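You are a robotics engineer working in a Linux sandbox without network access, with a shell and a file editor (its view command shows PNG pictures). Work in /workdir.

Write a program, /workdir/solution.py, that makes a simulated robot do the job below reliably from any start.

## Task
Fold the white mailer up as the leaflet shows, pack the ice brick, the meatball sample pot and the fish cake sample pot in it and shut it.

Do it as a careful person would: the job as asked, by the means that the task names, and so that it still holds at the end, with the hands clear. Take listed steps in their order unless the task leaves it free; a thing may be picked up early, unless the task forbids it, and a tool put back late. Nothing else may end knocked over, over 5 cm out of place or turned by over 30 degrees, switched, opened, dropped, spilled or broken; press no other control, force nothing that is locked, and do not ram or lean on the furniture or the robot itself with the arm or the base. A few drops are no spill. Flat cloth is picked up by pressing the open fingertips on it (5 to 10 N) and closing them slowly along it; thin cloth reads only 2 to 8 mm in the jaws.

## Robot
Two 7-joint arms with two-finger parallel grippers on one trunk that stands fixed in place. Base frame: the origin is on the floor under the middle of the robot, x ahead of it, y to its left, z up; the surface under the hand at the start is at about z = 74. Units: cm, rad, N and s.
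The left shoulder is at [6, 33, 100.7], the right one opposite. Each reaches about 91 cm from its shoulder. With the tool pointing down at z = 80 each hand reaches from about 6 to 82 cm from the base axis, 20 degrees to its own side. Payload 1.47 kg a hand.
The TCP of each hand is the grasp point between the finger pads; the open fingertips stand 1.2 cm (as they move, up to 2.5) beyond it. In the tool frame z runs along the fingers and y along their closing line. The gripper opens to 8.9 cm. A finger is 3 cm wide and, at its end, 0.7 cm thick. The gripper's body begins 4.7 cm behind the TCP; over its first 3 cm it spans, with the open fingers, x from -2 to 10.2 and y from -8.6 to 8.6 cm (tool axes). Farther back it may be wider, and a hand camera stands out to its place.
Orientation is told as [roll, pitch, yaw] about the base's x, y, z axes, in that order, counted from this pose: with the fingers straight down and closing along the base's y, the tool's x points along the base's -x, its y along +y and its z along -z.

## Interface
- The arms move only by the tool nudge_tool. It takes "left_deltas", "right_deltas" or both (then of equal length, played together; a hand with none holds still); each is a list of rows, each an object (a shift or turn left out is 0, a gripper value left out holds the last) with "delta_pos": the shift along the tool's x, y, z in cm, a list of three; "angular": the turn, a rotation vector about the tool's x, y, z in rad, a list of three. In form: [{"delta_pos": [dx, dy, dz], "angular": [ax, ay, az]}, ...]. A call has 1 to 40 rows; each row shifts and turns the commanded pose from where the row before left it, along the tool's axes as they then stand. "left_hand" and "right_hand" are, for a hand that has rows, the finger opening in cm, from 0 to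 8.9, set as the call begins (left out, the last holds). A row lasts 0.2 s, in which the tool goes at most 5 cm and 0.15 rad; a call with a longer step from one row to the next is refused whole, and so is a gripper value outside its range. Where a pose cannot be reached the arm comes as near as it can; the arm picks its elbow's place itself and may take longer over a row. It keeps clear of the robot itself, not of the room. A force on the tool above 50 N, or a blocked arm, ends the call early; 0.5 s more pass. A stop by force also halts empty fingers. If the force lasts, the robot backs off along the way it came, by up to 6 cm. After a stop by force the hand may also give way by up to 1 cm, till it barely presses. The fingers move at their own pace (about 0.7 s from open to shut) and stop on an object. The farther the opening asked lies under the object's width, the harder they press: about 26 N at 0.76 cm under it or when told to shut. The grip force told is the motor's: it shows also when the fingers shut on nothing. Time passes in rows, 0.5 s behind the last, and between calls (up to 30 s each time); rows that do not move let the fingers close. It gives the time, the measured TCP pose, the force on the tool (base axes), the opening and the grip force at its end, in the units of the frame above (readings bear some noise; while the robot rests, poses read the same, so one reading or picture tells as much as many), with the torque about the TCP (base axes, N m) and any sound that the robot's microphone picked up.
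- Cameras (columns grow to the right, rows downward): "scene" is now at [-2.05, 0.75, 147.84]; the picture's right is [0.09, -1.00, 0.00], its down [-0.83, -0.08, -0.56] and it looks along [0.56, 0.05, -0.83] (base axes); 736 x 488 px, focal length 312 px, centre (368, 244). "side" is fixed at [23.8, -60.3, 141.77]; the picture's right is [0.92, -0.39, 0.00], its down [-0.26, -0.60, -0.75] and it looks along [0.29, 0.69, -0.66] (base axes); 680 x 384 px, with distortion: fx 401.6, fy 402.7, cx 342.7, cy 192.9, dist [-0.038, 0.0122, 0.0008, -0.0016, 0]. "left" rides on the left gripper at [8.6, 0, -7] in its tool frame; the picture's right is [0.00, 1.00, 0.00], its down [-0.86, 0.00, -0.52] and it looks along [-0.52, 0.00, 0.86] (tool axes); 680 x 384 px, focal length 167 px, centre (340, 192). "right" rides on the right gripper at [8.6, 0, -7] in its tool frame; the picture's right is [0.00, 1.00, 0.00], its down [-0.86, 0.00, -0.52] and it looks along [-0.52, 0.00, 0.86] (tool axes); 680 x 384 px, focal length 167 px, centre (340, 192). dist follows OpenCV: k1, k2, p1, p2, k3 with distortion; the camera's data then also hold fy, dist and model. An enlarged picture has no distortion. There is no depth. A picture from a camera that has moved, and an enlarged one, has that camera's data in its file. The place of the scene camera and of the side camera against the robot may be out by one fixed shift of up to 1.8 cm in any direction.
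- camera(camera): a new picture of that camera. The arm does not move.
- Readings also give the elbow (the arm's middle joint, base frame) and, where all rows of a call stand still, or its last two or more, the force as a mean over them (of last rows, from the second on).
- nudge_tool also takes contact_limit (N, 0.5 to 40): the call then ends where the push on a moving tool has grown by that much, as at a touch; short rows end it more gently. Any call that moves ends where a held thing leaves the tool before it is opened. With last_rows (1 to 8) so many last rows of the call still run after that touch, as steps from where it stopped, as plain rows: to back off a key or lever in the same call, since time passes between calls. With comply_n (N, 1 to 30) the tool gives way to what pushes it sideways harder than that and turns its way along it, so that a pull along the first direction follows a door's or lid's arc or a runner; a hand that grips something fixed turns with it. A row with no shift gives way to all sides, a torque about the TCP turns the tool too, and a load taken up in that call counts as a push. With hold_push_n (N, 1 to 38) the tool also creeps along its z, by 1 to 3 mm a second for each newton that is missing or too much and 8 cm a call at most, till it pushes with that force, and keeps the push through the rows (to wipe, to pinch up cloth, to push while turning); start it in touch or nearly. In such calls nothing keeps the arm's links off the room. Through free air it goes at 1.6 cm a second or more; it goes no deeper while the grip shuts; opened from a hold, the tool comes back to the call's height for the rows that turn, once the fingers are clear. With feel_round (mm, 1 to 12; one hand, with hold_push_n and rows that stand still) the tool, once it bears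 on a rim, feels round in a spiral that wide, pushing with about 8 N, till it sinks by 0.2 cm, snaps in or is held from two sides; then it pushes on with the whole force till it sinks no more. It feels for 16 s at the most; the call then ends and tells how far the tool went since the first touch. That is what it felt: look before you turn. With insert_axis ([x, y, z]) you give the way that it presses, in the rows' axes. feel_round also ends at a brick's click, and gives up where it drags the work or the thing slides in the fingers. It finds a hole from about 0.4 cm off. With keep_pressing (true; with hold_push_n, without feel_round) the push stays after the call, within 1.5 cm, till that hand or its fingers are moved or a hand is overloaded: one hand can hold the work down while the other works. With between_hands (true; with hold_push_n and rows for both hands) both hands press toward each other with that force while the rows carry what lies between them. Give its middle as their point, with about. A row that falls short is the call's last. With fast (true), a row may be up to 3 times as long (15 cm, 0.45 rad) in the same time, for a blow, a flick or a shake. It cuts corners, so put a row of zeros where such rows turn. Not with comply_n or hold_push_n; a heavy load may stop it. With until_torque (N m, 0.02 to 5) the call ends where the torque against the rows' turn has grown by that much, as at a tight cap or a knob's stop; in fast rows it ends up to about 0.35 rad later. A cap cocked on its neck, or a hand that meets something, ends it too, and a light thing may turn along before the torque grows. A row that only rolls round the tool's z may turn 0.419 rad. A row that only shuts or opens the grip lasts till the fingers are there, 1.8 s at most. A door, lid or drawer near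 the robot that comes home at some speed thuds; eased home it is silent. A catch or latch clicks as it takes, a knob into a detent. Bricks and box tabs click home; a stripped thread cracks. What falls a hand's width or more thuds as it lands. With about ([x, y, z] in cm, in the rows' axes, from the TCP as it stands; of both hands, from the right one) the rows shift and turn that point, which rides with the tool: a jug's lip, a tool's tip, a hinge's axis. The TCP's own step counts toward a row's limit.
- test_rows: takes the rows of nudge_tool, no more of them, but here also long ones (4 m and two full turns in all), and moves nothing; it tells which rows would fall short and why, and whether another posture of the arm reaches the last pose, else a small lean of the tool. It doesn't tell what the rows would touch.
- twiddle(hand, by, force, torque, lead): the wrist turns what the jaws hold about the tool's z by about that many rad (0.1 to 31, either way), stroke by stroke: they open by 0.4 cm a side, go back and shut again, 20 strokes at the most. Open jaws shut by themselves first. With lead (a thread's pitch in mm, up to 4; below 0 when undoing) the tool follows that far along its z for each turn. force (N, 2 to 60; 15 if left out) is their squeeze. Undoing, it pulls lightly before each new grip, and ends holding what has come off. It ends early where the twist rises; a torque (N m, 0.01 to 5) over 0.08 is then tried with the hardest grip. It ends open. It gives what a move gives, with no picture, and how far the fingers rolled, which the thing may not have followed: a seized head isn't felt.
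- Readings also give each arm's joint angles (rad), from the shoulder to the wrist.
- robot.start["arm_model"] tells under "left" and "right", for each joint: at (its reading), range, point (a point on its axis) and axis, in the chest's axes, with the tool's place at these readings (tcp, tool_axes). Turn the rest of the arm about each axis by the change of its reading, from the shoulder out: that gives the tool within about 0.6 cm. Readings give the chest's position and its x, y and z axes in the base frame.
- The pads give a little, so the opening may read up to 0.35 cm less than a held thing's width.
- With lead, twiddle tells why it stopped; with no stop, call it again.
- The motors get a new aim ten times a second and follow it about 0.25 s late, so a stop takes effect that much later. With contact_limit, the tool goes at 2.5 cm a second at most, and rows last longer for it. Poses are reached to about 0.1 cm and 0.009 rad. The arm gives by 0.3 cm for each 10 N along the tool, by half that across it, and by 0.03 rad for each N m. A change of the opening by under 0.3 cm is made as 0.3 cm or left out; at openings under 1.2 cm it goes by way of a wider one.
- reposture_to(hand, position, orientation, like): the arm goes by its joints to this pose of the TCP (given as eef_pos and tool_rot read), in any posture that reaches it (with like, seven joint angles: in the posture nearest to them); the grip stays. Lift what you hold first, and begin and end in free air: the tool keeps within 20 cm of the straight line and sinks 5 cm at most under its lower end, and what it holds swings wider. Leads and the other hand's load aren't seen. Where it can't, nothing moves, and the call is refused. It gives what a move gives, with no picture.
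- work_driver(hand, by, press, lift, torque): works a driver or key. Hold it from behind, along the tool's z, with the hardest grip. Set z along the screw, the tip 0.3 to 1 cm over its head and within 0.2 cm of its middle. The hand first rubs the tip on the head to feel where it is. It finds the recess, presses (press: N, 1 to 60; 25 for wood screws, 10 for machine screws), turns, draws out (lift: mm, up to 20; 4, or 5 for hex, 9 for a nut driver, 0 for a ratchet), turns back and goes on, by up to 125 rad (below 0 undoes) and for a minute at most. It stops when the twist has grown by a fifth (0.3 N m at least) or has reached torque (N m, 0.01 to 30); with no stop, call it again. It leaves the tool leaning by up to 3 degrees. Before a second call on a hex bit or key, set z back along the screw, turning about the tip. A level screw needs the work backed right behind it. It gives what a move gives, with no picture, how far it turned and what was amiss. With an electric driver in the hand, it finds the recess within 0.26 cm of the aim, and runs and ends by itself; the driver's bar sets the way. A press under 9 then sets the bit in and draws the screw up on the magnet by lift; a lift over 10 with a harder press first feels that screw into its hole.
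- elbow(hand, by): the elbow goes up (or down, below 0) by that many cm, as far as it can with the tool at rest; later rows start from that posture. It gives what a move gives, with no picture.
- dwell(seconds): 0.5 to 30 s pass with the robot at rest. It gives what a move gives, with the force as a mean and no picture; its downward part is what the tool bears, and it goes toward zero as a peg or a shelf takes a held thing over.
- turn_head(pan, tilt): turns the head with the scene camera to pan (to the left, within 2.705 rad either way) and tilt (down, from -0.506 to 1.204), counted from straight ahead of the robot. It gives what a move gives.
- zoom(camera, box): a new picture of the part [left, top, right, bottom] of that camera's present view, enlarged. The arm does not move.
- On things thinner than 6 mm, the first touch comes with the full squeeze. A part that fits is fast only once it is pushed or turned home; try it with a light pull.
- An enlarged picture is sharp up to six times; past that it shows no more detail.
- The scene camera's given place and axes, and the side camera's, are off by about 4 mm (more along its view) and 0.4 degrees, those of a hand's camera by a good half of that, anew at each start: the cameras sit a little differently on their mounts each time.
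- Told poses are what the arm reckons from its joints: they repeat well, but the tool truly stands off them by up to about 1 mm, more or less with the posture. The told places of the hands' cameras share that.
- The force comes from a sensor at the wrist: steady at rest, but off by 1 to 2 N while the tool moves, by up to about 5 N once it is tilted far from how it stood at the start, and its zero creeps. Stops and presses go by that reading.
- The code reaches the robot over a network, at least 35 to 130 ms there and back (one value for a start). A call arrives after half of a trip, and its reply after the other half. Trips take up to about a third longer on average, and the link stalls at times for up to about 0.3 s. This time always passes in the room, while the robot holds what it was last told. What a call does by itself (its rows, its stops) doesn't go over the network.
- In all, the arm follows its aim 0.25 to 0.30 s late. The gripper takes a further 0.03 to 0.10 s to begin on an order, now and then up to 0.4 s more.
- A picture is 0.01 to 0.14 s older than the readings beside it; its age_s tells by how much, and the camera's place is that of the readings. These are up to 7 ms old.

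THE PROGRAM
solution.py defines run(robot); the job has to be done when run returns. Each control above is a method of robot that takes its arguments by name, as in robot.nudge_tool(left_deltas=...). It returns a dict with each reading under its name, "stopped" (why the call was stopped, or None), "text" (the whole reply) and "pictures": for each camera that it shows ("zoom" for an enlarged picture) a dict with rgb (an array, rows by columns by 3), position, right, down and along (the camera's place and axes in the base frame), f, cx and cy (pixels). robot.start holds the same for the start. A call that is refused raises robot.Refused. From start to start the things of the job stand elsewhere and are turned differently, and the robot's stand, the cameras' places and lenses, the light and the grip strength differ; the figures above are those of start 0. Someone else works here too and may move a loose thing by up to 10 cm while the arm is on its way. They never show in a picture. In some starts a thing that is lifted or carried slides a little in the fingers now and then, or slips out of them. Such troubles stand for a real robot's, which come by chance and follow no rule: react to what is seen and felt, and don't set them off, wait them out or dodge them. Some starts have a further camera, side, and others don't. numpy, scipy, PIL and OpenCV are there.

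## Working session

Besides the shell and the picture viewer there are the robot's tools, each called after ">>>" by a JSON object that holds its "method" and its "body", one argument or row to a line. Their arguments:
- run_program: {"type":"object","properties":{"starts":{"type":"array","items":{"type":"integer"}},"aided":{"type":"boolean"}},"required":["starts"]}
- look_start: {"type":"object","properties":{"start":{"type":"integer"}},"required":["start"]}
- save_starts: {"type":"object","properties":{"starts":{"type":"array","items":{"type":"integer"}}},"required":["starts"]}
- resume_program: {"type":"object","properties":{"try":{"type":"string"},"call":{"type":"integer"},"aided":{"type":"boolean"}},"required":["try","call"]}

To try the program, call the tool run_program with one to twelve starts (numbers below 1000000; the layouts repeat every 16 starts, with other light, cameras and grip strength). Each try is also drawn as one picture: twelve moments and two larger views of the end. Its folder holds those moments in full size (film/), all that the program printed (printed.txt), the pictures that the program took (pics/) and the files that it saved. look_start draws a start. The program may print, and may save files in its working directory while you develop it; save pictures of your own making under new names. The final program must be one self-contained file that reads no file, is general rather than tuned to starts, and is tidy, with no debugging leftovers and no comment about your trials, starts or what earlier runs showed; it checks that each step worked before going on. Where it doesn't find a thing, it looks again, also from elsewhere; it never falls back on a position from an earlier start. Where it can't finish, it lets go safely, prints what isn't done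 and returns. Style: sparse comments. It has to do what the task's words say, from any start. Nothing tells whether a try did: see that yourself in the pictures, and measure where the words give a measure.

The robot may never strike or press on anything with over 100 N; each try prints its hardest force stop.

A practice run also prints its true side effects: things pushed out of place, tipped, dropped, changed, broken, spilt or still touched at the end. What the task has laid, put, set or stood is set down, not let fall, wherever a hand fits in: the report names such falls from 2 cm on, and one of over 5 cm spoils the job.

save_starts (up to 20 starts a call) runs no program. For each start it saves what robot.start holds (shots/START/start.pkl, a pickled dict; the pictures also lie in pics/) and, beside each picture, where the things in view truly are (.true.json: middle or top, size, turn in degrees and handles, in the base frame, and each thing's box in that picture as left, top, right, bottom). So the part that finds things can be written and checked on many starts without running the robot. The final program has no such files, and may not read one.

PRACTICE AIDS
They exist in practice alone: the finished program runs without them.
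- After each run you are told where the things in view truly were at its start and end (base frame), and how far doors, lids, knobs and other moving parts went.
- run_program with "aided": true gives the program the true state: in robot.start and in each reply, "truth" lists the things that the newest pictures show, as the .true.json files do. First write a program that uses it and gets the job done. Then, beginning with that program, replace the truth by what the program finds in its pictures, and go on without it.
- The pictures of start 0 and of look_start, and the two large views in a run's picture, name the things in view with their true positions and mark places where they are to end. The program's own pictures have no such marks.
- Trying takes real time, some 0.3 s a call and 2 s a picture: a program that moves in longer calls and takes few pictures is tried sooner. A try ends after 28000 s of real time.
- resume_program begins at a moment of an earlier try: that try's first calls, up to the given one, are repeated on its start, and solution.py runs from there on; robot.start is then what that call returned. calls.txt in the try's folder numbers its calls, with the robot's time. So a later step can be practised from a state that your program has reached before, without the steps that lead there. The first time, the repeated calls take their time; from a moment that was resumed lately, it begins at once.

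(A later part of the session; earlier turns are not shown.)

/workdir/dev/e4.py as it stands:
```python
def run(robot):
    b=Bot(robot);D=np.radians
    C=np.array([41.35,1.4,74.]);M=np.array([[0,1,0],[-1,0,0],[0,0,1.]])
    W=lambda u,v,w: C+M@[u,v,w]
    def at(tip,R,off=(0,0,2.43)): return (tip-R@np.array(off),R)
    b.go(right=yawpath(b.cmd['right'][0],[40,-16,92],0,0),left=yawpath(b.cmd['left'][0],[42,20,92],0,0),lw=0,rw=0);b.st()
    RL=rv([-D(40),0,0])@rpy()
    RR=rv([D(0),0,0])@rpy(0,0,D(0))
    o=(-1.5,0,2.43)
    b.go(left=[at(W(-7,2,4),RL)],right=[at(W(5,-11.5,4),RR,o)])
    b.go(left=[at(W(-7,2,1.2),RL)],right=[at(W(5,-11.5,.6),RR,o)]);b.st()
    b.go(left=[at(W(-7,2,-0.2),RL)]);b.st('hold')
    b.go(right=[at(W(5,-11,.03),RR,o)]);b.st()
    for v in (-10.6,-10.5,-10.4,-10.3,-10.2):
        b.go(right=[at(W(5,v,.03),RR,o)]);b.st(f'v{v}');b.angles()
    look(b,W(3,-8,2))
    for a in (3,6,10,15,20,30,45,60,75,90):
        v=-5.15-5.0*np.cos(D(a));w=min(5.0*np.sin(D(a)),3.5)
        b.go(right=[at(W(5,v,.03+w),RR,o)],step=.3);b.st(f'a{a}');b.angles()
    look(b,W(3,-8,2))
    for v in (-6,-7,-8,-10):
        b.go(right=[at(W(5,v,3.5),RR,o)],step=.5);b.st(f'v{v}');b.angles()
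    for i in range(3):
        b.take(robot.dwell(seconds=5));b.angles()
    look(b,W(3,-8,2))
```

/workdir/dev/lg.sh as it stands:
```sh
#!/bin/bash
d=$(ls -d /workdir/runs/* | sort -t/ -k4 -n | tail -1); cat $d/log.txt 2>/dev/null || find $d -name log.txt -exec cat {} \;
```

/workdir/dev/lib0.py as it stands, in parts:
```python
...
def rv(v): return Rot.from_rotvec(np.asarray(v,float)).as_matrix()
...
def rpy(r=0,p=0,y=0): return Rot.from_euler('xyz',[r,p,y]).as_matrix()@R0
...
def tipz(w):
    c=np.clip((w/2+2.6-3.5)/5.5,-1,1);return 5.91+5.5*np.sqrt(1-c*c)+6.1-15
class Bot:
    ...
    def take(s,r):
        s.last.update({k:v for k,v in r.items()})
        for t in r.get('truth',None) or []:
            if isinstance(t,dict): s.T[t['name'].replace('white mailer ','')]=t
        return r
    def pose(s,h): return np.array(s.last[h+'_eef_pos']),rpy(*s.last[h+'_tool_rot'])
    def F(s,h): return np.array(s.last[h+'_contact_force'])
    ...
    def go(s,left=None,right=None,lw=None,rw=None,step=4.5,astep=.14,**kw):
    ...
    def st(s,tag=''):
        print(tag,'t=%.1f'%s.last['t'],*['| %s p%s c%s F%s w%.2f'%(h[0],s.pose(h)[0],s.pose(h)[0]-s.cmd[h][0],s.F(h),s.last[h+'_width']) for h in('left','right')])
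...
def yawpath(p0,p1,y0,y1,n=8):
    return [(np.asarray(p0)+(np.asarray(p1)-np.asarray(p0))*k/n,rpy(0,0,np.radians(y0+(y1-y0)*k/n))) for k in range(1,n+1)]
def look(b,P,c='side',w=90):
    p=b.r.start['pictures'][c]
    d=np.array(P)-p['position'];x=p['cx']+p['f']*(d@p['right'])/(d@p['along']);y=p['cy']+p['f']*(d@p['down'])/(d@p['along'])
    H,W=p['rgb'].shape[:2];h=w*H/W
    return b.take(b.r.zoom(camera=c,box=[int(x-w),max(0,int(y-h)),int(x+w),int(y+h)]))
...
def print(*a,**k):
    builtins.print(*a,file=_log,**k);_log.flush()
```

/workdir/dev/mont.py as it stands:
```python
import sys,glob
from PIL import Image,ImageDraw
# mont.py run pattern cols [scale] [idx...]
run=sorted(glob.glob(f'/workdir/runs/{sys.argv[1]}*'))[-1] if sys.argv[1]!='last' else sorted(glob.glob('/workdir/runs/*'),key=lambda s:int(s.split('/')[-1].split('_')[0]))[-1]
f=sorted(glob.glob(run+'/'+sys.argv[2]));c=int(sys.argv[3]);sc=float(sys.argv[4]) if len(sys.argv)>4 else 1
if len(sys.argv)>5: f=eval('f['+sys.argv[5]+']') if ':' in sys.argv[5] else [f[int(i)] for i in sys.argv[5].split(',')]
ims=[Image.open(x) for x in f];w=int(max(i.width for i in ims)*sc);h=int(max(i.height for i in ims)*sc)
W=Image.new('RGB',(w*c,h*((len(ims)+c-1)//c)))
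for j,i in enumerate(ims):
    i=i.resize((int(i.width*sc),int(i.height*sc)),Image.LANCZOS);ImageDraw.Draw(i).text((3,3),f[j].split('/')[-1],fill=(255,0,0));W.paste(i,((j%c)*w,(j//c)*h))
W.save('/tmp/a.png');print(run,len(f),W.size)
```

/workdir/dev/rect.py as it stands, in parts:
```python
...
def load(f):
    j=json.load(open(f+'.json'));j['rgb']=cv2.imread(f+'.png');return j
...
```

```bash
cd /workdir; dev/lg.sh | sed 's/| l p[^F]*F/lF/; s/w0.00//g'; python3 dev/mont.py last 'pics/*zoom.png' 2
```

```text
 t=2.2 lF[ 0.3  0.  -0.1]  | r p[ 40.04 -16.02  91.95] c[ 0.04 -0.02 -0.05] F[0. 0. 0.] 
 t=5.0 lF[-0.2 -0.8  0.9]  | r p[28.37 -3.57 76.98] c[ 0.02  0.03 -0.05] F[0. 0. 0.] 
hold t=5.8 lF[-4.3  1.8 20.7]  | r p[28.32 -3.62 77.03] c[-0.03 -0.02  0.  ] F[-0.1  0.   0. ] 
 t=6.5 lF[-4.   1.1 20.1]  | r p[28.88 -3.63 76.46] c[ 0.03 -0.03 -0.  ] F[ 0.1 -0.1 -0.3] 
v-10.6 t=7.3 lF[-3.8  1.3 20.2]  | r p[29.21 -3.61 76.47] c[-0.04 -0.01  0.01] F[-0.2  0.  -0.1] 
    {} [41.3, 1.4, 74.1] -90.0 0
v-10.5 t=8.2 lF[-3.7  1.3 20.2]  | r p[29.34 -3.61 76.46] c[-0.01 -0.01 -0.  ] F[ 0.  -0.1  0. ] 
    {} [41.3, 1.4, 74.1] -90.0 0
v-10.4 t=8.9 lF[-3.6  0.9 20. ]  | r p[29.39 -3.61 76.47] c[-0.06 -0.01  0.01] F[-1.9 -0.1  0. ] 
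    {} [41.3, 1.4, 74.1] -90.0 0
v-10.3 t=9.8 lF[-3.4  0.9 19.8]  | r p[29.46 -3.65 76.46] c[-0.09 -0.05 -0.  ] F[-3.2 -0.8  0.4] 
    {} [41.4, 1.4, 74.1] -90.0 0
v-10.2 t=10.6 lF[-3.1  0.5 19.6]  | r p[29.52 -3.68 76.45] c[-0.13 -0.08 -0.01] F[-3.5 -0.8  0.5] 
    {} [41.4, 1.4, 74.1] -90.0 0
a3 t=11.4 lF[-2.9  0.4 19.4]  | r p[29.6  -3.71 76.59] c[-0.11 -0.11 -0.13] F[-3.3 -1.3  0. ] 
    {'front wall': 1.2} [41.5, 1.3, 74.1] -90.0 0
a6 t=12.3 lF[-2.5  0.2 19.5]  | r p[29.81 -3.62 77.01] c[ 0.08 -0.02  0.03] F[-0.1 -0.1  0.1] 
    {'front wall': 1.3} [41.6, 1.3, 74.1] -89.0 0
a10 t=13.4 lF[-2.  -0.4 19. ]  | r p[29.81 -3.61 77.31] c[ 0.03 -0.01 -0.02] F[ 0.   0.1 -0.1] 
    {'front wall': 1.3} [41.6, 1.3, 74.1] -89.0 0
a15 t=14.4 lF[-2.2  0.  19.3]  | r p[29.88 -3.7  77.7 ] c[ 0.01 -0.1  -0.05] F[-0.1 -0.2 -0.1] 
    {'front wall': 1.3} [41.6, 1.3, 74.1] -89.0 0
a20 t=15.3 lF[-2.1  0.  19.3]  | r p[30.01 -3.59 78.15] c[ 0.01  0.01 -0.02] F[-0.1  0.   0. ] 
    {'front wall': 1.3} [41.6, 1.3, 74.1] -89.0 0
a30 t=16.6 lF[-1.9 -0.3 19.2]  | r p[30.37 -3.63 78.93] c[ 0.   -0.03 -0.03] F[0. 0. 0.] 
    {'front wall': 1.3} [41.6, 1.3, 74.1] -89.0 0
a45 t=18.2 lF[-1.9 -0.3 19.1]  | r p[31.2  -3.67 79.88] c[ 0.04 -0.07 -0.08] F[-0.2 -0.1 -0.2] 
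    {'front wall': 1.3} [41.6, 1.3, 74.1] -89.0 0
a60 t=19.6 lF[-2.  -0.1 19.3]  | r p[32.26 -3.62 79.96] c[ 0.06 -0.02 -0.  ] F[-0.2 -0.1  0. ] 
    {'front wall': 1.3} [41.6, 1.3, 74.1] -89.0 0
a75 t=21.1 lF[-1.9  0.  19.3]  | r p[33.4  -3.59 79.99] c[-0.01  0.01  0.03] F[-0.2  0.   0. ] 
    {'front wall': 1.3} [41.6, 1.3, 74.1] -89.0 0
a90 t=22.8 lF[-1.6 -0.2 18.9]  | r p[34.75 -3.66 79.95] c[ 0.05 -0.06 -0.01] F[-0.2 -0.1  0. ] 
    {'front wall': 1.3} [41.6, 1.3, 74.1] -89.0 0
v-6 t=23.8 lF[-1.8 -0.1 19.1]  | r p[33.84 -3.61 79.92] c[-0.01 -0.01 -0.01] F[ 0.  -0.2  0. ] 
    {'front wall': 1.3} [41.6, 1.3, 74.1] -89.0 0
v-7 t=24.8 lF[-1.8 -0.1 19.2]  | r p[32.87 -3.67 79.81] c[ 0.02 -0.07 -0.12] F[0. 0. 0.] 
    {'front wall': 1.3} [41.6, 1.3, 74.1] -89.0 0
v-8 t=25.8 lF[-1.6  0.  19.2]  | r p[31.83 -3.7  79.87] c[-0.02 -0.1  -0.06] F[-0.1  0.   0.2] 
    {'front wall': 1.3} [41.6, 1.3, 74.1] -89.0 0
v-10 t=27.2 lF[-1.7  0.  19.2]  | r p[29.86 -3.65 79.92] c[ 0.01 -0.05 -0.01] F[-0.1  0.1 -0.1] 
    {'front wall': 1.3} [41.6, 1.3, 74.1] -89.0 0
    {'front wall': 1.3} [41.6, 1.3, 74.1] -89.0 0
    {'front wall': 1.3} [41.6, 1.3, 74.1] -89.0 0
    {'front wall': 1.3} [41.6, 1.3, 74.1] -89.0 0
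/workdir/runs/006_start14 3 (1360, 770)
```

View /tmp/a.png

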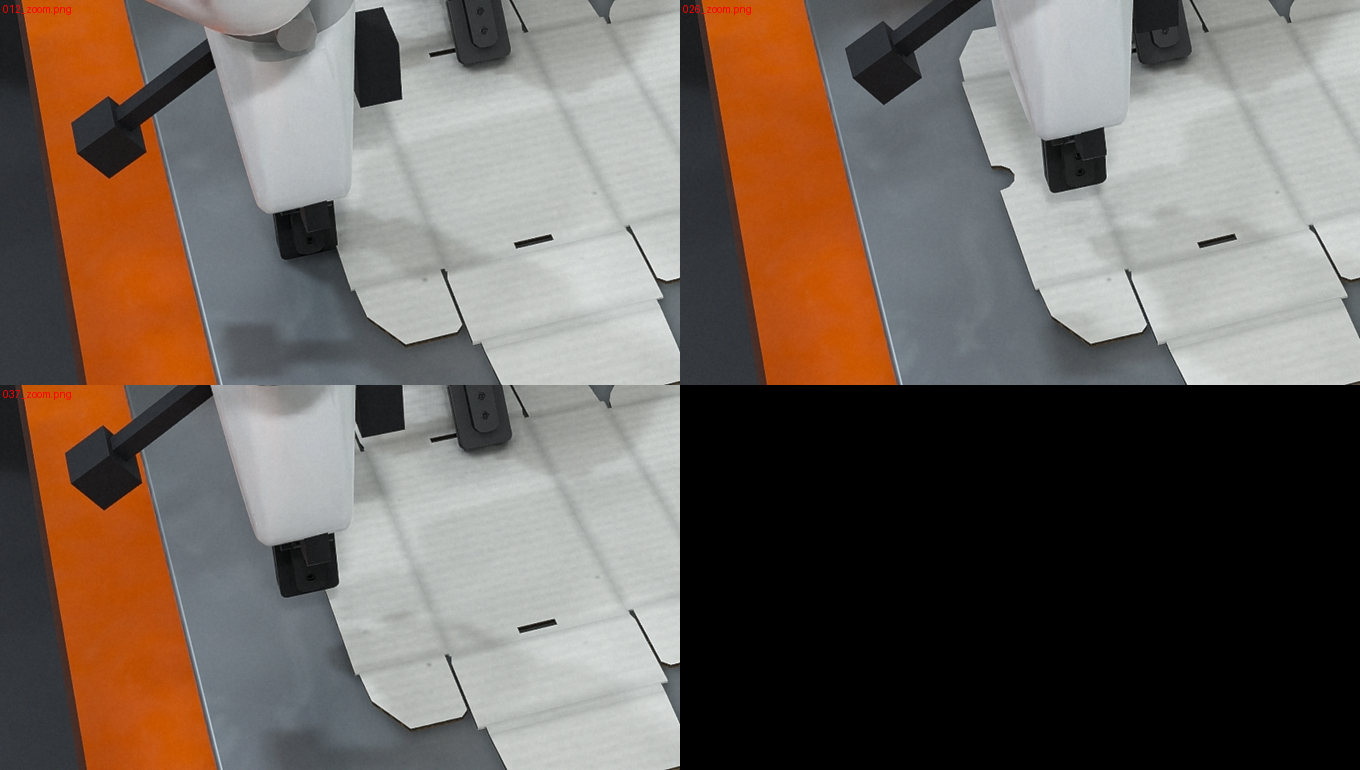

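```bash
cd /workdir; sed -i 's/W(-7,2,/W(2.5,3.5,/g; s/W(5,/W(2.5,/g; s/for v in (-10.6,-10.5,-10.4,-10.3,-10.2)/for v in (-10.4,-10.2)/' dev/e4.py; cat dev/lib0.py dev/e4.py > solution.py
```

```text
(no output)
```

>>> {"method": "run_program", "body": {
  "starts": [14],
  "aided": true
}}

```text
start 14: the program ran to its end; ended at 44 s after 27 calls; force stops 0; side effects: sample box is still touched; picture: runs/007_start14/film.png
truly, at the start (base frame, cm): white mailer middle [41.3, 1.4, 74.1], turned -90.0 degrees; ice brick middle [39.3, -34.6, 75.0], turned 115.0 degrees; white mailer inside top [41.7, 1.4, 74.3], turned -90.0 degrees; meatball sample pot middle [49.0, 31.0, 75.1], turned 112.0 degrees; fish cake sample pot middle [29.4, 22.3, 75.1], turned -35.0 degrees; white mailer right inner wall middle [41.3, -16.5, 74.1], turned to 0.0 degrees (shut 90.0, open 0.0); white mailer right wall top middle [41.3, -13.6, 74.1], turned to -0.0 degrees (shut 90.0, open 0.0); white mailer right outer wall middle [41.3, -10.6, 74.1], turned to -0.0 degrees (shut 90.0, open 0.0); white mailer right back ear middle [48.9, -9.8, 74.1], turned to 0.0 degrees (shut 90.0, open 0.0); white mailer right front ear middle [33.6, -9.8, 74.1], turned to -0.0 degrees (shut 90.0, open 0.0); white mailer right lid wing middle [56.8, -8.7, 74.1], turned to 0.0 degrees (shut 90.0, open 0.0); white mailer left inner wall middle [41.3, 19.3, 74.1], turned to -0.0 degrees (shut 90.0, open 0.0); white mailer left wall top middle [41.3, 16.4, 74.1], turned to -0.0 degrees (shut 90.0, open 0.0); white mailer back wall middle [49.1, 1.4, 74.1], turned to -0.0 degrees (shut 90.0, open 0.0); white mailer left outer wall middle [41.3, 13.4, 74.1], turned to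 -0.0 degrees (shut 90.0, open 0.0); white mailer front wall middle [33.5, 1.4, 74.1], turned to 0.0 degrees (shut 90.0, open 0.0)
truly, at the end (base frame, cm): white mailer middle [41.5, 1.3, 74.1], turned -90.0 degrees; ice brick middle [39.3, -34.6, 75.0], turned 115.0 degrees; white mailer inside top [41.9, 1.3, 74.3], turned -90.0 degrees; meatball sample pot middle [49.0, 31.0, 75.1], turned 112.0 degrees; fish cake sample pot middle [29.4, 22.3, 75.1], turned -35.0 degrees; white mailer back wall middle [49.3, 1.3, 74.1], turned to 0.0 degrees (shut 90.0, open 0.0); white mailer front wall middle [33.7, 1.3, 74.2], turned to 1.0 degrees (shut 90.0, open 0.0); white mailer right front ear middle [33.9, -9.9, 74.2], turned to 0.0 degrees (shut 90.0, open 0.0); white mailer right back ear middle [49.2, -9.9, 74.2], turned to 0.0 degrees (shut 90.0, open 0.0); white mailer right outer wall middle [41.5, -10.7, 74.2], turned to 0.0 degrees (shut 90.0, open 0.0); white mailer lid middle [56.9, 1.3, 74.2], turned to -0.0 degrees (shut 90.0, open 0.0); white mailer left back ear middle [49.2, 12.5, 74.2], turned to 0.0 degrees (shut 90.0, open 0.0); white mailer left outer wall middle [41.5, 13.3, 74.2], turned to 0.1 degrees (shut 90.0, open 0.0); white mailer right wall top middle [41.5, -13.7, 74.2], turned to -0.0 degrees (shut 90.0, open 0.0); white mailer right lid wing middle [57.0, -8.8, 74.2], turned to -0.0 degrees (shut 90.0, open 0.0); white mailer left front ear middle [33.8, 12.5, 74.2], turned to -0.0 degrees (shut 90.0, open 0.0)
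truly, parts that move: white mailer right inner wall turns from 90 (shut) to 0 (open) degrees: 0 at the start, 0 to 0 on the way, 0 at the end; white mailer right wall top turns from 90 (shut) to 0 (open) degrees: -0 at the start, -0 to -0 on the way, -0 at the end; white mailer right outer wall turns from 90 (shut) to 0 (open) degrees: -0 at the start, -0 to -0 on the way, 0 at the end; white mailer right back ear turns from 90 (shut) to 0 (open) degrees: 0 at the start, 0 to 0 on the way, 0 at the end; white mailer right front ear turns from 90 (shut) to 0 (open) degrees: -0 at the start, -0 to -0 on the way, 0 at the end; white mailer right lid wing turns from 90 (shut) to 0 (open) degrees: 0 at the start, 0 to 0 on the way, -0 at the end; white mailer left inner wall turns from 90 (shut) to 0 (open) degrees: -0 at the start, -0 to -0 on the way, -0 at the end; white mailer left wall top turns from 90 (shut) to 0 (open) degrees: -0 at the start, -0 to -0 on the way, -0 at the end
```

```bash
cd /workdir; dev/lg.sh | sed 's/| l p[^F]*F/lF/; s/w0.00//g'
```

```text
 t=2.2 lF[ 0.3  0.  -0.1]  | r p[ 40.04 -16.02  91.95] c[ 0.04 -0.02 -0.05] F[0. 0. 0.] 
 t=7.5 lF[ 0.  -1.   0.7]  | r p[28.4  -1.11 77.02] c[ 0.05 -0.01 -0.01] F[ 0.  -0.2  0.1] 
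hold t=8.3 lF[-3.2  2.2 14.7]  | r p[28.38 -1.09 77.03] c[0.03 0.01 0.  ] F[-0.1 -0.2  0. ] 
 t=9.1 lF[-3.5  2.4 14.9]  | r p[28.89 -1.14 76.43] c[ 0.04 -0.04 -0.03] F[-0.8 -0.6  1.7] 
v-10.4 t=9.9 lF[-3.3  2.2 14.5]  | r p[29.38 -1.13 76.42] c[-0.07 -0.03 -0.04] F[-1.3 -0.1 -0.1] 
    {} [41.3, 1.4, 74.1] -90.0 0
v-10.2 t=10.7 lF[-1.8  1.1 13.6]  | r p[29.53 -1.15 76.44] c[-0.12 -0.05 -0.02] F[-3.8 -0.6  1.1] 
    {} [41.5, 1.3, 74.1] -90.0 0
a3 t=11.6 lF[-1.   0.5 13.3]  | r p[29.57 -1.19 76.58] c[-0.14 -0.09 -0.14] F[-3.5 -0.2 -0.5] 
    {'front wall': 1.5} [41.5, 1.3, 74.1] -90.0 0
a6 t=12.4 lF[-1.   0.3 13.2]  | r p[29.58 -1.2  76.78] c[-0.15 -0.1  -0.2 ] F[-3.5  0.1 -1.3] 
    {'front wall': 3.7} [41.5, 1.3, 74.2] -90.0 0
a10 t=13.4 lF[-1.1  0.4 13.3]  | r p[29.82 -1.14 77.26] c[ 0.04 -0.04 -0.07] F[ 0.  -0.1 -0.1] 
    {'front wall': 1.1} [41.5, 1.3, 74.1] -90.0 0
a15 t=14.4 lF[-0.9  0.3 13.2]  | r p[29.9  -1.12 77.71] c[ 0.03 -0.02 -0.04] F[ 0.  -0.2  0. ] 
    {'front wall': 1.1} [41.5, 1.3, 74.1] -90.0 0
a20 t=15.4 lF[-1.   0.4 13.3]  | r p[30.02 -1.11 78.14] c[ 0.02 -0.01 -0.03] F[-0.1  0.1 -0.1] 
    {'front wall': 1.1} [41.5, 1.3, 74.1] -90.0 0
a30 t=16.6 lF[-1.   0.3 13.2]  | r p[30.4  -1.2  78.86] c[ 0.03 -0.1  -0.1 ] F[-0.2 -0.2 -0.1] 
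    {'front wall': 1.1} [41.5, 1.3, 74.1] -90.0 0
a45 t=18.2 lF[-1.   0.1 13.3]  | r p[31.18 -1.16 79.92] c[ 0.02 -0.06 -0.04] F[ 0.1  0.1 -0.3] 
    {'front wall': 1.1} [41.5, 1.3, 74.1] -90.0 0
a60 t=19.6 lF[-0.8  0.3 13.3]  | r p[32.25 -1.2  79.93] c[ 0.05 -0.1  -0.03] F[ 0.  -0.1 -0.1] 
    {'front wall': 1.1} [41.5, 1.3, 74.1] -90.0 0
a75 t=21.2 lF[-0.8  0.2 13.2]  | r p[33.43 -1.12 79.91] c[ 0.02 -0.02 -0.05] F[-0.1 -0.1 -0.1] 
    {'front wall': 1.1} [41.5, 1.3, 74.1] -90.0 0
a90 t=22.8 lF[-0.8  0.1 13.2]  | r p[34.74 -1.19 79.86] c[ 0.04 -0.09 -0.1 ] F[ 0.  -0.1 -0.1] 
    {'front wall': 1.1} [41.5, 1.3, 74.1] -90.0 0
v-6 t=23.9 lF[-0.7  0.2 13.2]  | r p[33.88 -1.17 79.86] c[ 0.03 -0.07 -0.07] F[-0.2 -0.2  0. ] 
    {'front wall': 1.1} [41.5, 1.3, 74.1] -90.0 0
v-7 t=24.9 lF[-0.6  0.3 13.5]  | r p[32.91 -1.16 79.9 ] c[ 0.06 -0.06 -0.03] F[ 0.1  0.  -0.1] 
    {'front wall': 1.1} [41.5, 1.3, 74.1] -90.0 0
v-8 t=25.9 lF[-0.5  0.1 13.1]  | r p[31.89 -1.1  79.88] c[ 0.04  0.   -0.05] F[-0.1  0.  -0.1] 
    {'front wall': 1.1} [41.5, 1.3, 74.1] -90.0 0
v-10 t=27.3 lF[-0.6  0.1 13.2]  | r p[29.86 -1.1  79.89] c[ 0.01  0.   -0.04] F[-0.1 -0.1 -0.1] 
    {'front wall': 1.1} [41.5, 1.3, 74.1] -90.0 0
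    {'front wall': 1.1} [41.5, 1.3, 74.1] -90.0 0
    {'front wall': 1.1} [41.5, 1.3, 74.1] -90.0 0
    {'front wall': 1.0} [41.5, 1.3, 74.1] -90.0 0
```

```bash
cd /workdir; cat > dev/e5.py <<'E'
def run(robot):
    b=Bot(robot);D=np.radians
    C=np.array([41.35,1.4,74.]);M=np.array([[0,1,0],[-1,0,0],[0,0,1.]])
    W=lambda u,v,w: C+M@[u,v,w]
    def at(tip,R,off=(0,0,2.43)): return (tip-R@np.array(off),R)
    def sh(tag):
        T=b.T;print(tag,'L',b.F('left'),'R',b.F('right'),b.pose('right')[0]-b.cmd['right'][0],T['front wall']['now'],T['front wall']['centre'],T['white mailer']['centre'],T['white mailer']['yaw'])
    b.go(right=yawpath(b.cmd['right'][0],[40,-16,92],0,0),left=yawpath(b.cmd['left'][0],[42,20,92],0,180),lw=0,rw=0);b.st()
    RL=rv([-D(40),0,0])@rpy(0,0,D(180))
    RR=rv([D(0),0,0])@rpy(0,0,D(0))
    o=(-1.5,0,2.43)
    b.go(left=[at(W(2.5,0,4),RL)],right=[at(W(2.5,-11.5,4),RR,o)])
    b.go(left=[at(W(2.5,0,1.2),RL)],right=[at(W(2.5,-11.5,.6),RR,o)]);b.st()
    b.go(left=[at(W(2.5,0,-0.8),RL)]);b.st('hold')
    b.go(right=[at(W(2.5,-11,.05),RR,o)]);b.st()
    for v in (-10.4,-10.2,-10,-9.85):
        b.go(right=[at(W(2.5,v,.05),RR,o)]);sh(f'v{v}')
    for a in (3,6,9,12,15,20,25,30,37,45,60,75,90,105,120):
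        v=-5.15-4.7*np.cos(D(a));w=min(5.3*np.sin(D(a)),3.5)
        b.go(right=[at(W(2.5,v,.05+w),RR,o)],step=.3);sh(f'a{a}')
        if a==20: look(b,W(3,-8,2))
    look(b,W(3,-8,2))
    for v in (-4,-5,-6,-7,-8,-10):
        b.go(right=[at(W(2.5,v,3.5),RR,o)],step=.5);sh(f'v{v}')
    for i in range(3):
        b.take(robot.dwell(seconds=5));sh('')
    look(b,W(3,-8,2))
E
cat dev/lib0.py dev/e5.py > solution.py
```

```text
(no output)
```

>>> {"method": "run_program", "body": {
  "starts": [14],
  "aided": true
}}

```text
start 14: the program ran to its end; ended at 53 s after 36 calls; force stops 0; side effects: sample box is still touched; picture: runs/008_start14/film.png
truly, at the start (base frame, cm): white mailer middle [41.3, 1.4, 74.1], turned -90.0 degrees; ice brick middle [39.3, -34.6, 75.0], turned 115.0 degrees; white mailer inside top [41.7, 1.4, 74.3], turned -90.0 degrees; meatball sample pot middle [49.0, 31.0, 75.1], turned 112.0 degrees; fish cake sample pot middle [29.4, 22.3, 75.1], turned -35.0 degrees; white mailer right inner wall middle [41.3, -16.5, 74.1], turned to 0.0 degrees (shut 90.0, open 0.0); white mailer right wall top middle [41.3, -13.6, 74.1], turned to -0.0 degrees (shut 90.0, open 0.0); white mailer right outer wall middle [41.3, -10.6, 74.1], turned to -0.0 degrees (shut 90.0, open 0.0); white mailer right back ear middle [48.9, -9.8, 74.1], turned to 0.0 degrees (shut 90.0, open 0.0); white mailer right front ear middle [33.6, -9.8, 74.1], turned to -0.0 degrees (shut 90.0, open 0.0); white mailer right lid wing middle [56.8, -8.7, 74.1], turned to 0.0 degrees (shut 90.0, open 0.0); white mailer left inner wall middle [41.3, 19.3, 74.1], turned to -0.0 degrees (shut 90.0, open 0.0); white mailer left wall top middle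 [41.3, 16.4, 74.1], turned to -0.0 degrees (shut 90.0, open 0.0); white mailer back wall middle [49.1, 1.4, 74.1], turned to -0.0 degrees (shut 90.0, open 0.0); white mailer left outer wall middle [41.3, 13.4, 74.1], turned to -0.0 degrees (shut 90.0, open 0.0); white mailer front wall middle [33.5, 1.4, 74.1], turned to 0.0 degrees (shut 90.0, open 0.0)
truly, at the end (base frame, cm): white mailer middle [41.7, 1.1, 74.1], turned -90.0 degrees; ice brick middle [39.3, -34.6, 75.0], turned 115.0 degrees; white mailer inside top [42.1, 1.1, 74.3], turned -90.0 degrees; meatball sample pot middle [49.0, 31.0, 75.1], turned 112.0 degrees; fish cake sample pot middle [29.4, 22.3, 75.1], turned -35.0 degrees; white mailer front wall middle [33.9, 1.1, 74.2], turned to 0.6 degrees (shut 90.0, open 0.0); white mailer back wall middle [49.5, 1.1, 74.2], turned to 0.0 degrees (shut 90.0, open 0.0); white mailer right outer wall middle [41.7, -10.9, 74.2], turned to 0.2 degrees (shut 90.0, open 0.0); white mailer right front ear middle [34.0, -10.1, 74.2], turned to 0.0 degrees (shut 90.0, open 0.0); white mailer right back ear middle [49.4, -10.1, 74.2], turned to 0.0 degrees (shut 90.0, open 0.0); white mailer left outer wall middle [41.7, 13.1, 74.2], turned to 0.1 degrees (shut 90.0, open 0.0); white mailer right wall top middle [41.7, -13.9, 74.2], turned to -0.0 degrees (shut 90.0, open 0.0); white mailer left back ear middle [49.4, 12.3, 74.2], turned to 0.0 degrees (shut 90.0, open 0.0); white mailer left front ear middle [34.0, 12.4, 74.2], turned to 0.0 degrees (shut 90.0, open 0.0); white mailer lid middle [57.2, 1.1, 74.2], turned to -0.0 degrees (shut 90.0, open 0.0); white mailer left wall top middle [41.7, 16.1, 74.2], turned to -0.0 degrees (shut 90.0, open 0.0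)
truly, parts that move: white mailer right inner wall turns from 90 (shut) to 0 (open) degrees: 0 at the start, 0 to 0 on the way, 0 at the end; white mailer right wall top turns from 90 (shut) to 0 (open) degrees: -0 at the start, -0 to -0 on the way, -0 at the end; white mailer right outer wall turns from 90 (shut) to 0 (open) degrees: -0 at the start, -0 to 0.2 on the way, 0.2 at the end; white mailer right back ear turns from 90 (shut) to 0 (open) degrees: 0 at the start, 0 to 0 on the way, 0 at the end; white mailer right front ear turns from 90 (shut) to 0 (open) degrees: -0 at the start, -0 to -0 on the way, 0 at the end; white mailer right lid wing turns from 90 (shut) to 0 (open) degrees: 0 at the start, 0 to 0 on the way, 0 at the end; white mailer left inner wall turns from 90 (shut) to 0 (open) degrees: -0 at the start, -0 to -0 on the way, -0 at the end; white mailer left wall top turns from 90 (shut) to 0 (open) degrees: -0 at the start, -0 to -0 on the way, -0 at the end
```

```bash
cd /workdir; dev/lg.sh
```

```text
 t=5.4 | l p[42.02 19.97 92.09] c[ 0.02 -0.03  0.09] F[ 0.1  0.  -0.1] w0.00 | r p[ 40.05 -15.98  91.99] c[ 0.05  0.02 -0.01] F[0. 0. 0.] w0.00
 t=8.2 | l p[41.33  0.46 77.11] c[-0.02 -0.    0.05] F[ 0.  -0.9  0.8] w0.00 | r p[28.38 -1.01 76.96] c[ 0.03  0.09 -0.07] F[-0.1 -0.3  0. ] w0.00
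SHORT left 1.36 0.015 , tilt: [0.042, 1.019]
hold t=9.0 | l p[41.64  0.24 76.37] c[ 0.29 -0.22  1.31] F[-4.2  2.1 27.2] w0.00 | r p[28.34 -1.01 76.99] c[-0.01  0.09 -0.04] F[-0.2  0.   0.1] w0.00
 t=9.8 | l p[41.64  0.24 76.37] c[ 0.29 -0.22  1.31] F[-4.3  2.3 27.4] w0.00 | r p[28.86 -1.08 76.43] c[ 0.01  0.02 -0.05] F[-0.1 -0.1  0.1] w0.00
v-10.4 L [-4.2  2.1 27.3] R [-0.3  0.1  0. ] [-0.05  0.05 -0.03] 0.1 [33.9, 1.2, 74.2] [41.6, 1.2, 74.1] -90.0
v-10.2 L [-4.2  2.3 27.7] R [ 0.3 -0.1 -0.1] [ 0.02  0.08 -0.03] 0.1 [33.9, 1.2, 74.2] [41.6, 1.2, 74.1] -90.0
v-10 L [-3.8  1.8 26.9] R [-2.8 -0.2  0.6] [-0.13  0.07 -0.04] 0.0 [33.9, 1.2, 74.1] [41.6, 1.2, 74.1] -90.0
v-9.85 L [-3.6  1.8 26.9] R [-4.9  1.1  0.6] [-0.28  0.06 -0.01] 0.0 [33.9, 1.2, 74.1] [41.6, 1.2, 74.1] -90.0
a3 L [-3.7  1.8 26.9] R [-4.5  0.1 -1. ] [-0.3   0.05 -0.18] 1.4 [33.9, 1.2, 74.2] [41.6, 1.2, 74.1] -90.0
a6 L [-3.3  1.6 26.8] R [-5.4  0.9 -1.4] [-0.28  0.04 -0.17] 4.1 [33.9, 1.2, 74.3] [41.7, 1.2, 74.1] -90.0
a9 L [-3.   1.4 26.2] R [-0.3  0.1 -0.2] [ 0.03  0.05 -0.01] 0.6 [33.9, 1.2, 74.2] [41.7, 1.1, 74.1] -90.0
a12 L [-3.2  1.3 26.6] R [-0.1 -0.2 -0.1] [ 0.02  0.05 -0.07] 0.6 [33.9, 1.2, 74.2] [41.7, 1.1, 74.1] -90.0
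a15 L [-3.2  1.2 26.7] R [-0.1  0.  -0.2] [ 0.06  0.02 -0.06] 0.6 [33.9, 1.2, 74.2] [41.7, 1.1, 74.1] -90.0
a20 L [-3.2  1.6 26.7] R [-0.1 -0.1 -0.2] [0.02 0.02 0.03] 0.6 [33.9, 1.2, 74.2] [41.7, 1.1, 74.1] -90.0
a25 L [-3.2  1.4 26.6] R [-0.1 -0.1  0. ] [ 0.03  0.02 -0.05] 0.6 [33.9, 1.2, 74.2] [41.7, 1.1, 74.1] -90.0
a30 L [-3.1  1.3 26.5] R [ 0.1 -0.1 -0.1] [-0.01  0.02 -0.  ] 0.6 [33.9, 1.2, 74.2] [41.7, 1.1, 74.1] -90.0
a37 L [-3.   1.4 26.6] R [-0.1  0.  -0.2] [-0.01  0.01 -0.06] 0.6 [33.9, 1.2, 74.2] [41.7, 1.1, 74.1] -90.0
a45 L [-3.   1.3 26.5] R [-0.1  0.  -0.1] [ 0.02  0.05 -0.01] 0.6 [33.9, 1.2, 74.2] [41.7, 1.1, 74.1] -90.0
a60 L [-3.1  1.4 26.7] R [-0.1  0.1  0. ] [ 0.    0.04 -0.07] 0.6 [33.9, 1.1, 74.2] [41.7, 1.1, 74.1] -90.0
a75 L [-2.9  1.4 26.6] R [0. 0. 0.] [ 0.01 -0.01 -0.04] 0.6 [33.9, 1.1, 74.2] [41.7, 1.1, 74.1] -90.0
a90 L [-2.9  1.3 26.6] R [-0.2 -0.1  0. ] [-0.01  0.03 -0.02] 0.6 [33.9, 1.1, 74.2] [41.7, 1.1, 74.1] -90.0
a105 L [-2.9  1.2 26.6] R [-0.1 -0.1  0.1] [-0.06  0.03  0.01] 0.6 [33.9, 1.1, 74.2] [41.7, 1.1, 74.1] -90.0
a120 L [-2.7  1.2 26.3] R [-0.2  0.  -0.1] [-0.02  0.02  0.01] 0.6 [33.9, 1.1, 74.2] [41.7, 1.1, 74.1] -90.0
v-4 L [-2.5  1.1 26.2] R [-0.1 -0.1 -0.1] [-0.05  0.06 -0.01] 0.6 [33.9, 1.1, 74.2] [41.7, 1.1, 74.1] -90.0
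v-5 L [-2.7  1.1 26.3] R [-0.1 -0.1  0. ] [-0.08  0.05 -0.05] 0.6 [33.9, 1.1, 74.2] [41.7, 1.1, 74.1] -90.0
v-6 L [-2.7  1.2 26.5] R [-0.1 -0.1 -0.2] [ 0.   -0.01 -0.01] 0.6 [33.9, 1.1, 74.2] [41.7, 1.1, 74.1] -90.0
v-7 L [-2.7  1.4 26.3] R [-0.1 -0.1  0.1] [-0.06  0.01 -0.04] 0.6 [33.9, 1.1, 74.2] [41.7, 1.1, 74.1] -90.0
v-8 L [-2.6  1.  26.3] R [-0.2 -0.3 -0.1] [-0.04  0.07 -0.04] 0.6 [33.9, 1.1, 74.2] [41.7, 1.1, 74.1] -90.0
v-10 L [-2.6  1.4 26.4] R [-0.1  0.  -0.1] [-0.07  0.01 -0.05] 0.6 [33.9, 1.1, 74.2] [41.7, 1.1, 74.1] -90.0
 L [-2.6  1.  26.3] R [ 0.   0.  -0.2] [-0.03  0.   -0.05] 0.6 [33.9, 1.1, 74.2] [41.7, 1.1, 74.1] -90.0
 L [-2.4  0.8 26.2] R [0.1 0.  0. ] [-0.03  0.   -0.05] 0.6 [33.9, 1.1, 74.2] [41.7, 1.1, 74.1] -90.0
 L [-2.3  0.7 26.1] R [-0.1 -0.1  0. ] [-0.03  0.   -0.05] 0.6 [33.9, 1.1, 74.2] [41.7, 1.1, 74.1] -90.0
```

```bash
cd /workdir; for m in mujoco numba trimesh sklearn skimage torch; do python3 -c "import $m; print('$m', $m.__version__)" 2>&1 | tail -1; done
```

```text
mujoco 3.10.0
ModuleNotFoundError: No module named 'numba'
ModuleNotFoundError: No module named 'trimesh'
ModuleNotFoundError: No module named 'sklearn'
ModuleNotFoundError: No module named 'skimage'
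ModuleNotFoundError: No module named 'torch'
```

```bash
cd /workdir; cat > dev/e6.py <<'E'
def run(robot):
    b=Bot(robot);D=np.radians
    M=np.array([[0,1,0],[-1,0,0],[0,0,1.]]);C=np.array([41.35,1.4,74.])
    W=lambda u,v,w: C+M@[u,v,w]
    def at(tip,R,off=(0,0,2.43)): return (tip-R@np.array(off),R)
    def sh(tag):
        T=b.T;print(tag,'L',b.F('left'),'R',b.F('right'),b.pose('right')[0]-b.cmd['right'][0],T['front wall']['now'],T['front wall']['centre'],T['white mailer']['centre'],T['white mailer']['yaw'])
    b.go(right=yawpath(b.cmd['right'][0],[40,-16,92],0,-270),left=yawpath(b.cmd['left'][0],[42,20,92],0,180),lw=0,rw=3);b.st()
    RL=rv([-D(45),0,0])@rpy(0,0,D(180))
    RR=lambda t: rv([0,-D(t),0])@rpy(0,0,D(90))
    w=b.last['right_width'];o=(0,w/2,tipz(w));print(RR(0)@o,w)
    b.go(left=[at(W(3,2,4),RL)],right=[at(W(3,-11.5,4),RR(12),o)])
    b.go(left=[at(W(3,2,1.2),RL)],right=[at(W(3,-11.5,1),RR(12),o)]);b.st()
    b.go(left=[at(W(3,2,-0.8),RL)]);b.st('hold')
    C[:2]=b.T['white mailer']['centre'][:2]
    for top in (8,16,25,40):
        a0=D(b.T['front wall']['now'])
        b.go(right=[at(W(3,-11.2,1.5),RR(12),o),at(W(3,-11.2,.5),RR(12),o),at(W(3,-11,.08),RR(12),o)]);sh('down')
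        b.go(right=[at(W(3,-10.0,.08),RR(12),o)],step=.3);sh('push')
        b.go(right=[at(W(3,-5.15-4.85*np.cos(D(a)),.08+5.3*np.sin(D(a))),RR(12),o) for a in np.arange(4,top+.1,4)]);sh(f'top{top}')
        look(b,W(3,-8,2),w=60)
        p,R=b.cmd['right'];b.go(right=[(p+[-1.5,0,0],R)]*2);sh('rel')
        C[:2]=b.T['white mailer']['centre'][:2]
E
cat dev/lib0.py dev/e6.py > solution.py
```

```text
(no output)
```

>>> {"method": "run_program", "body": {
  "starts": [14],
  "aided": true
}}

```text
start 14: the program ran to its end; ended at 34 s after 24 calls; force stops 0; side effects: sample box is still touched; picture: runs/009_start14/film.png
truly, at the start (base frame, cm): white mailer middle [41.3, 1.4, 74.1], turned -90.0 degrees; ice brick middle [39.3, -34.6, 75.0], turned 115.0 degrees; white mailer inside top [41.7, 1.4, 74.3], turned -90.0 degrees; meatball sample pot middle [49.0, 31.0, 75.1], turned 112.0 degrees; fish cake sample pot middle [29.4, 22.3, 75.1], turned -35.0 degrees; white mailer right inner wall middle [41.3, -16.5, 74.1], turned to 0.0 degrees (shut 90.0, open 0.0); white mailer right wall top middle [41.3, -13.6, 74.1], turned to -0.0 degrees (shut 90.0, open 0.0); white mailer right outer wall middle [41.3, -10.6, 74.1], turned to -0.0 degrees (shut 90.0, open 0.0); white mailer right back ear middle [48.9, -9.8, 74.1], turned to 0.0 degrees (shut 90.0, open 0.0); white mailer right front ear middle [33.6, -9.8, 74.1], turned to -0.0 degrees (shut 90.0, open 0.0); white mailer right lid wing middle [56.8, -8.7, 74.1], turned to 0.0 degrees (shut 90.0, open 0.0); white mailer left inner wall middle [41.3, 19.3, 74.1], turned to -0.0 degrees (shut 90.0, open 0.0); white mailer left wall top middle [41.3, 16.4, 74.1], turned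 to -0.0 degrees (shut 90.0, open 0.0); white mailer back wall middle [49.1, 1.4, 74.1], turned to -0.0 degrees (shut 90.0, open 0.0); white mailer left outer wall middle [41.3, 13.4, 74.1], turned to -0.0 degrees (shut 90.0, open 0.0); white mailer front wall middle [33.5, 1.4, 74.1], turned to 0.0 degrees (shut 90.0, open 0.0)
truly, at the end (base frame, cm): white mailer middle [41.6, 1.2, 74.1], turned -90.0 degrees; ice brick middle [39.3, -34.6, 75.0], turned 115.0 degrees; white mailer inside top [42.0, 1.2, 74.3], turned -90.0 degrees; meatball sample pot middle [49.0, 31.0, 75.1], turned 112.0 degrees; fish cake sample pot middle [29.4, 22.3, 75.1], turned -35.0 degrees; white mailer back wall middle [49.4, 1.3, 74.2], turned to 0.1 degrees (shut 90.0, open 0.0); white mailer front wall middle [33.8, 1.2, 74.2], turned to 0.2 degrees (shut 90.0, open 0.0); white mailer right front ear middle [34.0, -10.0, 74.2], turned to 0.0 degrees (shut 90.0, open 0.0); white mailer right outer wall middle [41.6, -10.8, 74.2], turned to 0.1 degrees (shut 90.0, open 0.0); white mailer right back ear middle [49.3, -10.0, 74.2], turned to 0.0 degrees (shut 90.0, open 0.0); white mailer lid middle [57.0, 1.3, 74.2], turned to -0.1 degrees (shut 90.0, open 0.0); white mailer left outer wall middle [41.6, 13.2, 74.2], turned to 0.2 degrees (shut 90.0, open 0.0); white mailer left back ear middle [49.2, 12.5, 74.2], turned to 0.0 degrees (shut 90.0, open 0.0); white mailer right wall top middle [41.6, -13.7, 74.2], turned to 0.0 degrees (shut 90.0, open 0.0); white mailer left front ear middle [33.9, 12.4, 74.2], turned to 0.0 degrees (shut 90.0, open 0.0); white mailer right lid wing middle [57.1, -8.8, 74.2], turned to -0.0 degrees (shut 90.0, open 0.0)
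truly, parts that move: white mailer right inner wall turns from 90 (shut) to 0 (open) degrees: 0 at the start, 0 to 0 on the way, 0 at the end; white mailer right wall top turns from 90 (shut) to 0 (open) degrees: -0 at the start, -0 to -0 on the way, 0 at the end; white mailer right outer wall turns from 90 (shut) to 0 (open) degrees: -0 at the start, -0 to 0.1 on the way, 0.1 at the end; white mailer right back ear turns from 90 (shut) to 0 (open) degrees: 0 at the start, 0 to 0 on the way, 0 at the end; white mailer right front ear turns from 90 (shut) to 0 (open) degrees: -0 at the start, -0 to -0 on the way, 0 at the end; white mailer right lid wing turns from 90 (shut) to 0 (open) degrees: 0 at the start, 0 to 0 on the way, -0 at the end; white mailer left inner wall turns from 90 (shut) to 0 (open) degrees: -0 at the start, -0 to -0 on the way, -0 at the end; white mailer left wall top turns from 90 (shut) to 0 (open) degrees: -0 at the start, -0 to -0 on the way, -0 at the end
```

```bash
cd /workdir; dev/lg.sh;  python3 dev/mont.py last 'pics/*zoom.png' 2 0.8
```

```text
 t=8.6 | l p[41.98 19.97 92.12] c[-0.02 -0.03  0.12] F[ 0.2 -0.1  0. ] w0.00 | r p[ 40.01 -16.02  91.85] c[ 0.01 -0.02 -0.15] F[ 0.1 -0.1 -0.2] w2.96
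[-1.48  0.   -2.48] 2.96
 t=11.5 | l p[43.42  0.08 77.06] c[ 0.07 -0.04  0.14] F[-0.2 -1.   0.7] w0.00 | r p[30.75 -1.57 77.66] c[-0.03  0.03 -0.07] F[-0.1  0.1  0. ] w2.96
SHORT left 1.45 0.01 , tilt: [0.042, 1.019]
hold t=12.3 | l p[43.53  0.04 76.35] c[ 0.18 -0.08  1.43] F[-7.2  4.8 29.7] w0.00 | r p[30.71 -1.65 77.63] c[-0.07 -0.05 -0.1 ] F[ 0.  -0.1  0.1] w2.96
down L [-6.3  4.2 28.9] R [-1.6 -0.4  3.4] [-0.03  0.04  0.03] 0.1 [33.7, 1.4, 74.2] [41.4, 1.3, 74.1] -90.0
push L [-5.9  4.  28.6] R [-5.5  0.4  4.2] [-0.26  0.06  0.04] 0.0 [33.7, 1.4, 74.1] [41.5, 1.3, 74.1] -90.0
top8 L [-4.9  3.2 27.9] R [-3.9  0.3 -1.6] [-0.24 -0.03 -0.3 ] 4.3 [33.7, 1.3, 74.3] [41.5, 1.3, 74.1] -90.0
rel L [-4.8  3.2 27.9] R [ 0.  -0.1 -0.1] [-0.01 -0.03 -0.11] 0.7 [33.7, 1.3, 74.2] [41.5, 1.3, 74.1] -90.0
down L [-4.7  3.1 27.8] R [-1.4  0.   3.2] [-0.04  0.03  0.02] 0.7 [33.7, 1.3, 74.2] [41.5, 1.3, 74.1] -90.0
push L [-4.6  3.2 27.8] R [-5.8 -1.4  5.3] [-0.29  0.02  0.03] 0.7 [33.7, 1.3, 74.2] [41.5, 1.3, 74.1] -90.0
top16 L [-4.2  2.7 27.5] R [ 0.   0.  -0.2] [-0.07  0.01 -0.14] 0.2 [33.8, 1.3, 74.2] [41.5, 1.3, 74.1] -90.0
rel L [-4.1  2.6 27.4] R [ 0.   0.  -0.2] [-0.01 -0.08 -0.08] 0.2 [33.8, 1.3, 74.2] [41.5, 1.3, 74.1] -90.0
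down L [-3.8  2.6 27.3] R [-1.5 -1.6  4. ] [-0.08  0.    0.04] 0.2 [33.8, 1.3, 74.2] [41.6, 1.3, 74.1] -90.0
push L [-3.7  2.4 27.2] R [-4.3 -0.2  4.1] [-0.29  0.06  0.05] 0.1 [33.8, 1.3, 74.2] [41.6, 1.3, 74.1] -90.0
top25 L [-3.7  2.4 27.2] R [-0.2 -0.1 -0.1] [-0.06  0.03 -0.09] 0.5 [33.8, 1.3, 74.2] [41.6, 1.3, 74.1] -90.0
rel L [-3.7  2.4 27.3] R [-0.3  0.  -0.1] [-0.07  0.02 -0.09] 0.5 [33.8, 1.3, 74.2] [41.6, 1.3, 74.1] -90.0
down L [-3.4  2.2 27.1] R [-1.4 -0.7  4.7] [-0.1   0.09  0.04] 0.5 [33.8, 1.3, 74.2] [41.6, 1.3, 74.1] -90.0
push L [-3.1  2.1 26.9] R [-5.6 -1.2  6.9] [-0.36  0.11  0.04] 0.4 [33.8, 1.2, 74.2] [41.6, 1.3, 74.1] -90.0
top40 L [-3.   1.8 26.7] R [-0.4  0.  -0.2] [-0.11  0.04 -0.15] 0.2 [33.8, 1.2, 74.2] [41.6, 1.2, 74.1] -90.0
rel L [-3.   1.8 26.8] R [-0.1 -0.2 -0.2] [-0.07 -0.03 -0.1 ] 0.2 [33.8, 1.2, 74.2] [41.6, 1.2, 74.1] -90.0
/workdir/runs/009_start14 4 (1088, 616)
```

View /tmp/a.png

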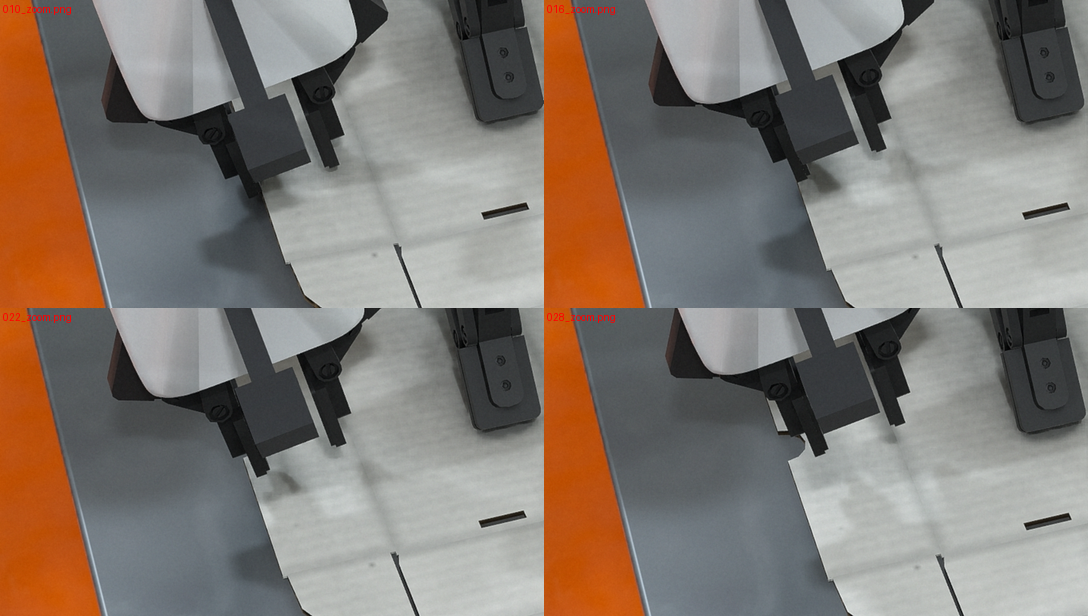

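```bash
cd /workdir; python3 - <<'E'
import json,numpy as np,pickle,cv2
p=json.load(open('runs/004_start14/pics/015_zoom.json'))
for x,y in((130,0),(218,384)):
    d=np.array(p['along'])+np.array(p['right'])*(x-p['cx'])/p['f']+np.array(p['down'])*(y-p['cy'])/p['f']
    print(np.array(p['position'])+d*(74-p['position'][2])/d[2])
# top views of all starts
S=3
X,Y=np.meshgrid(np.arange(100*S,10*S,-1)/S,np.arange(60*S,-60*S,-1)/S,indexing='ij')
P=np.stack([X,Y,74+0*X],-1);out=[]
for s in range(16):
    p=pickle.load(open(f'shots/{s}/start.pkl','rb'))['pictures']['scene']
    d=P-p['position'];z=d@p['along']
    im=cv2.remap(p['rgb'][...,::-1].copy(),(p['cx']+p['f']*(d@p['right'])/z).astype('f'),(p['cy']+p['f']*(d@p['down'])/z).astype('f'),cv2.INTER_LINEAR)
    for x in range(20,100,10):
        cv2.line(im,(0,(100-x)*S),(360,(100-x)*S),(0,255,255) ,1) if x in(20,30,70,80) else None;cv2.putText(im,str(x),(0,(100-x)*S),0,.35,(255,0,0))
    cv2.putText(im,str(s),(170,15),0,.6,(0,0,255),2);out.append(im)
cv2.imwrite('/tmp/a.png',np.vstack([np.hstack(out[i*4:i*4+4]) for i in range(4)]))
E
```

```text
[24.70733444 22.5201388  74.        ]
[ 24.36518327 -11.26089954  74.        ]
```

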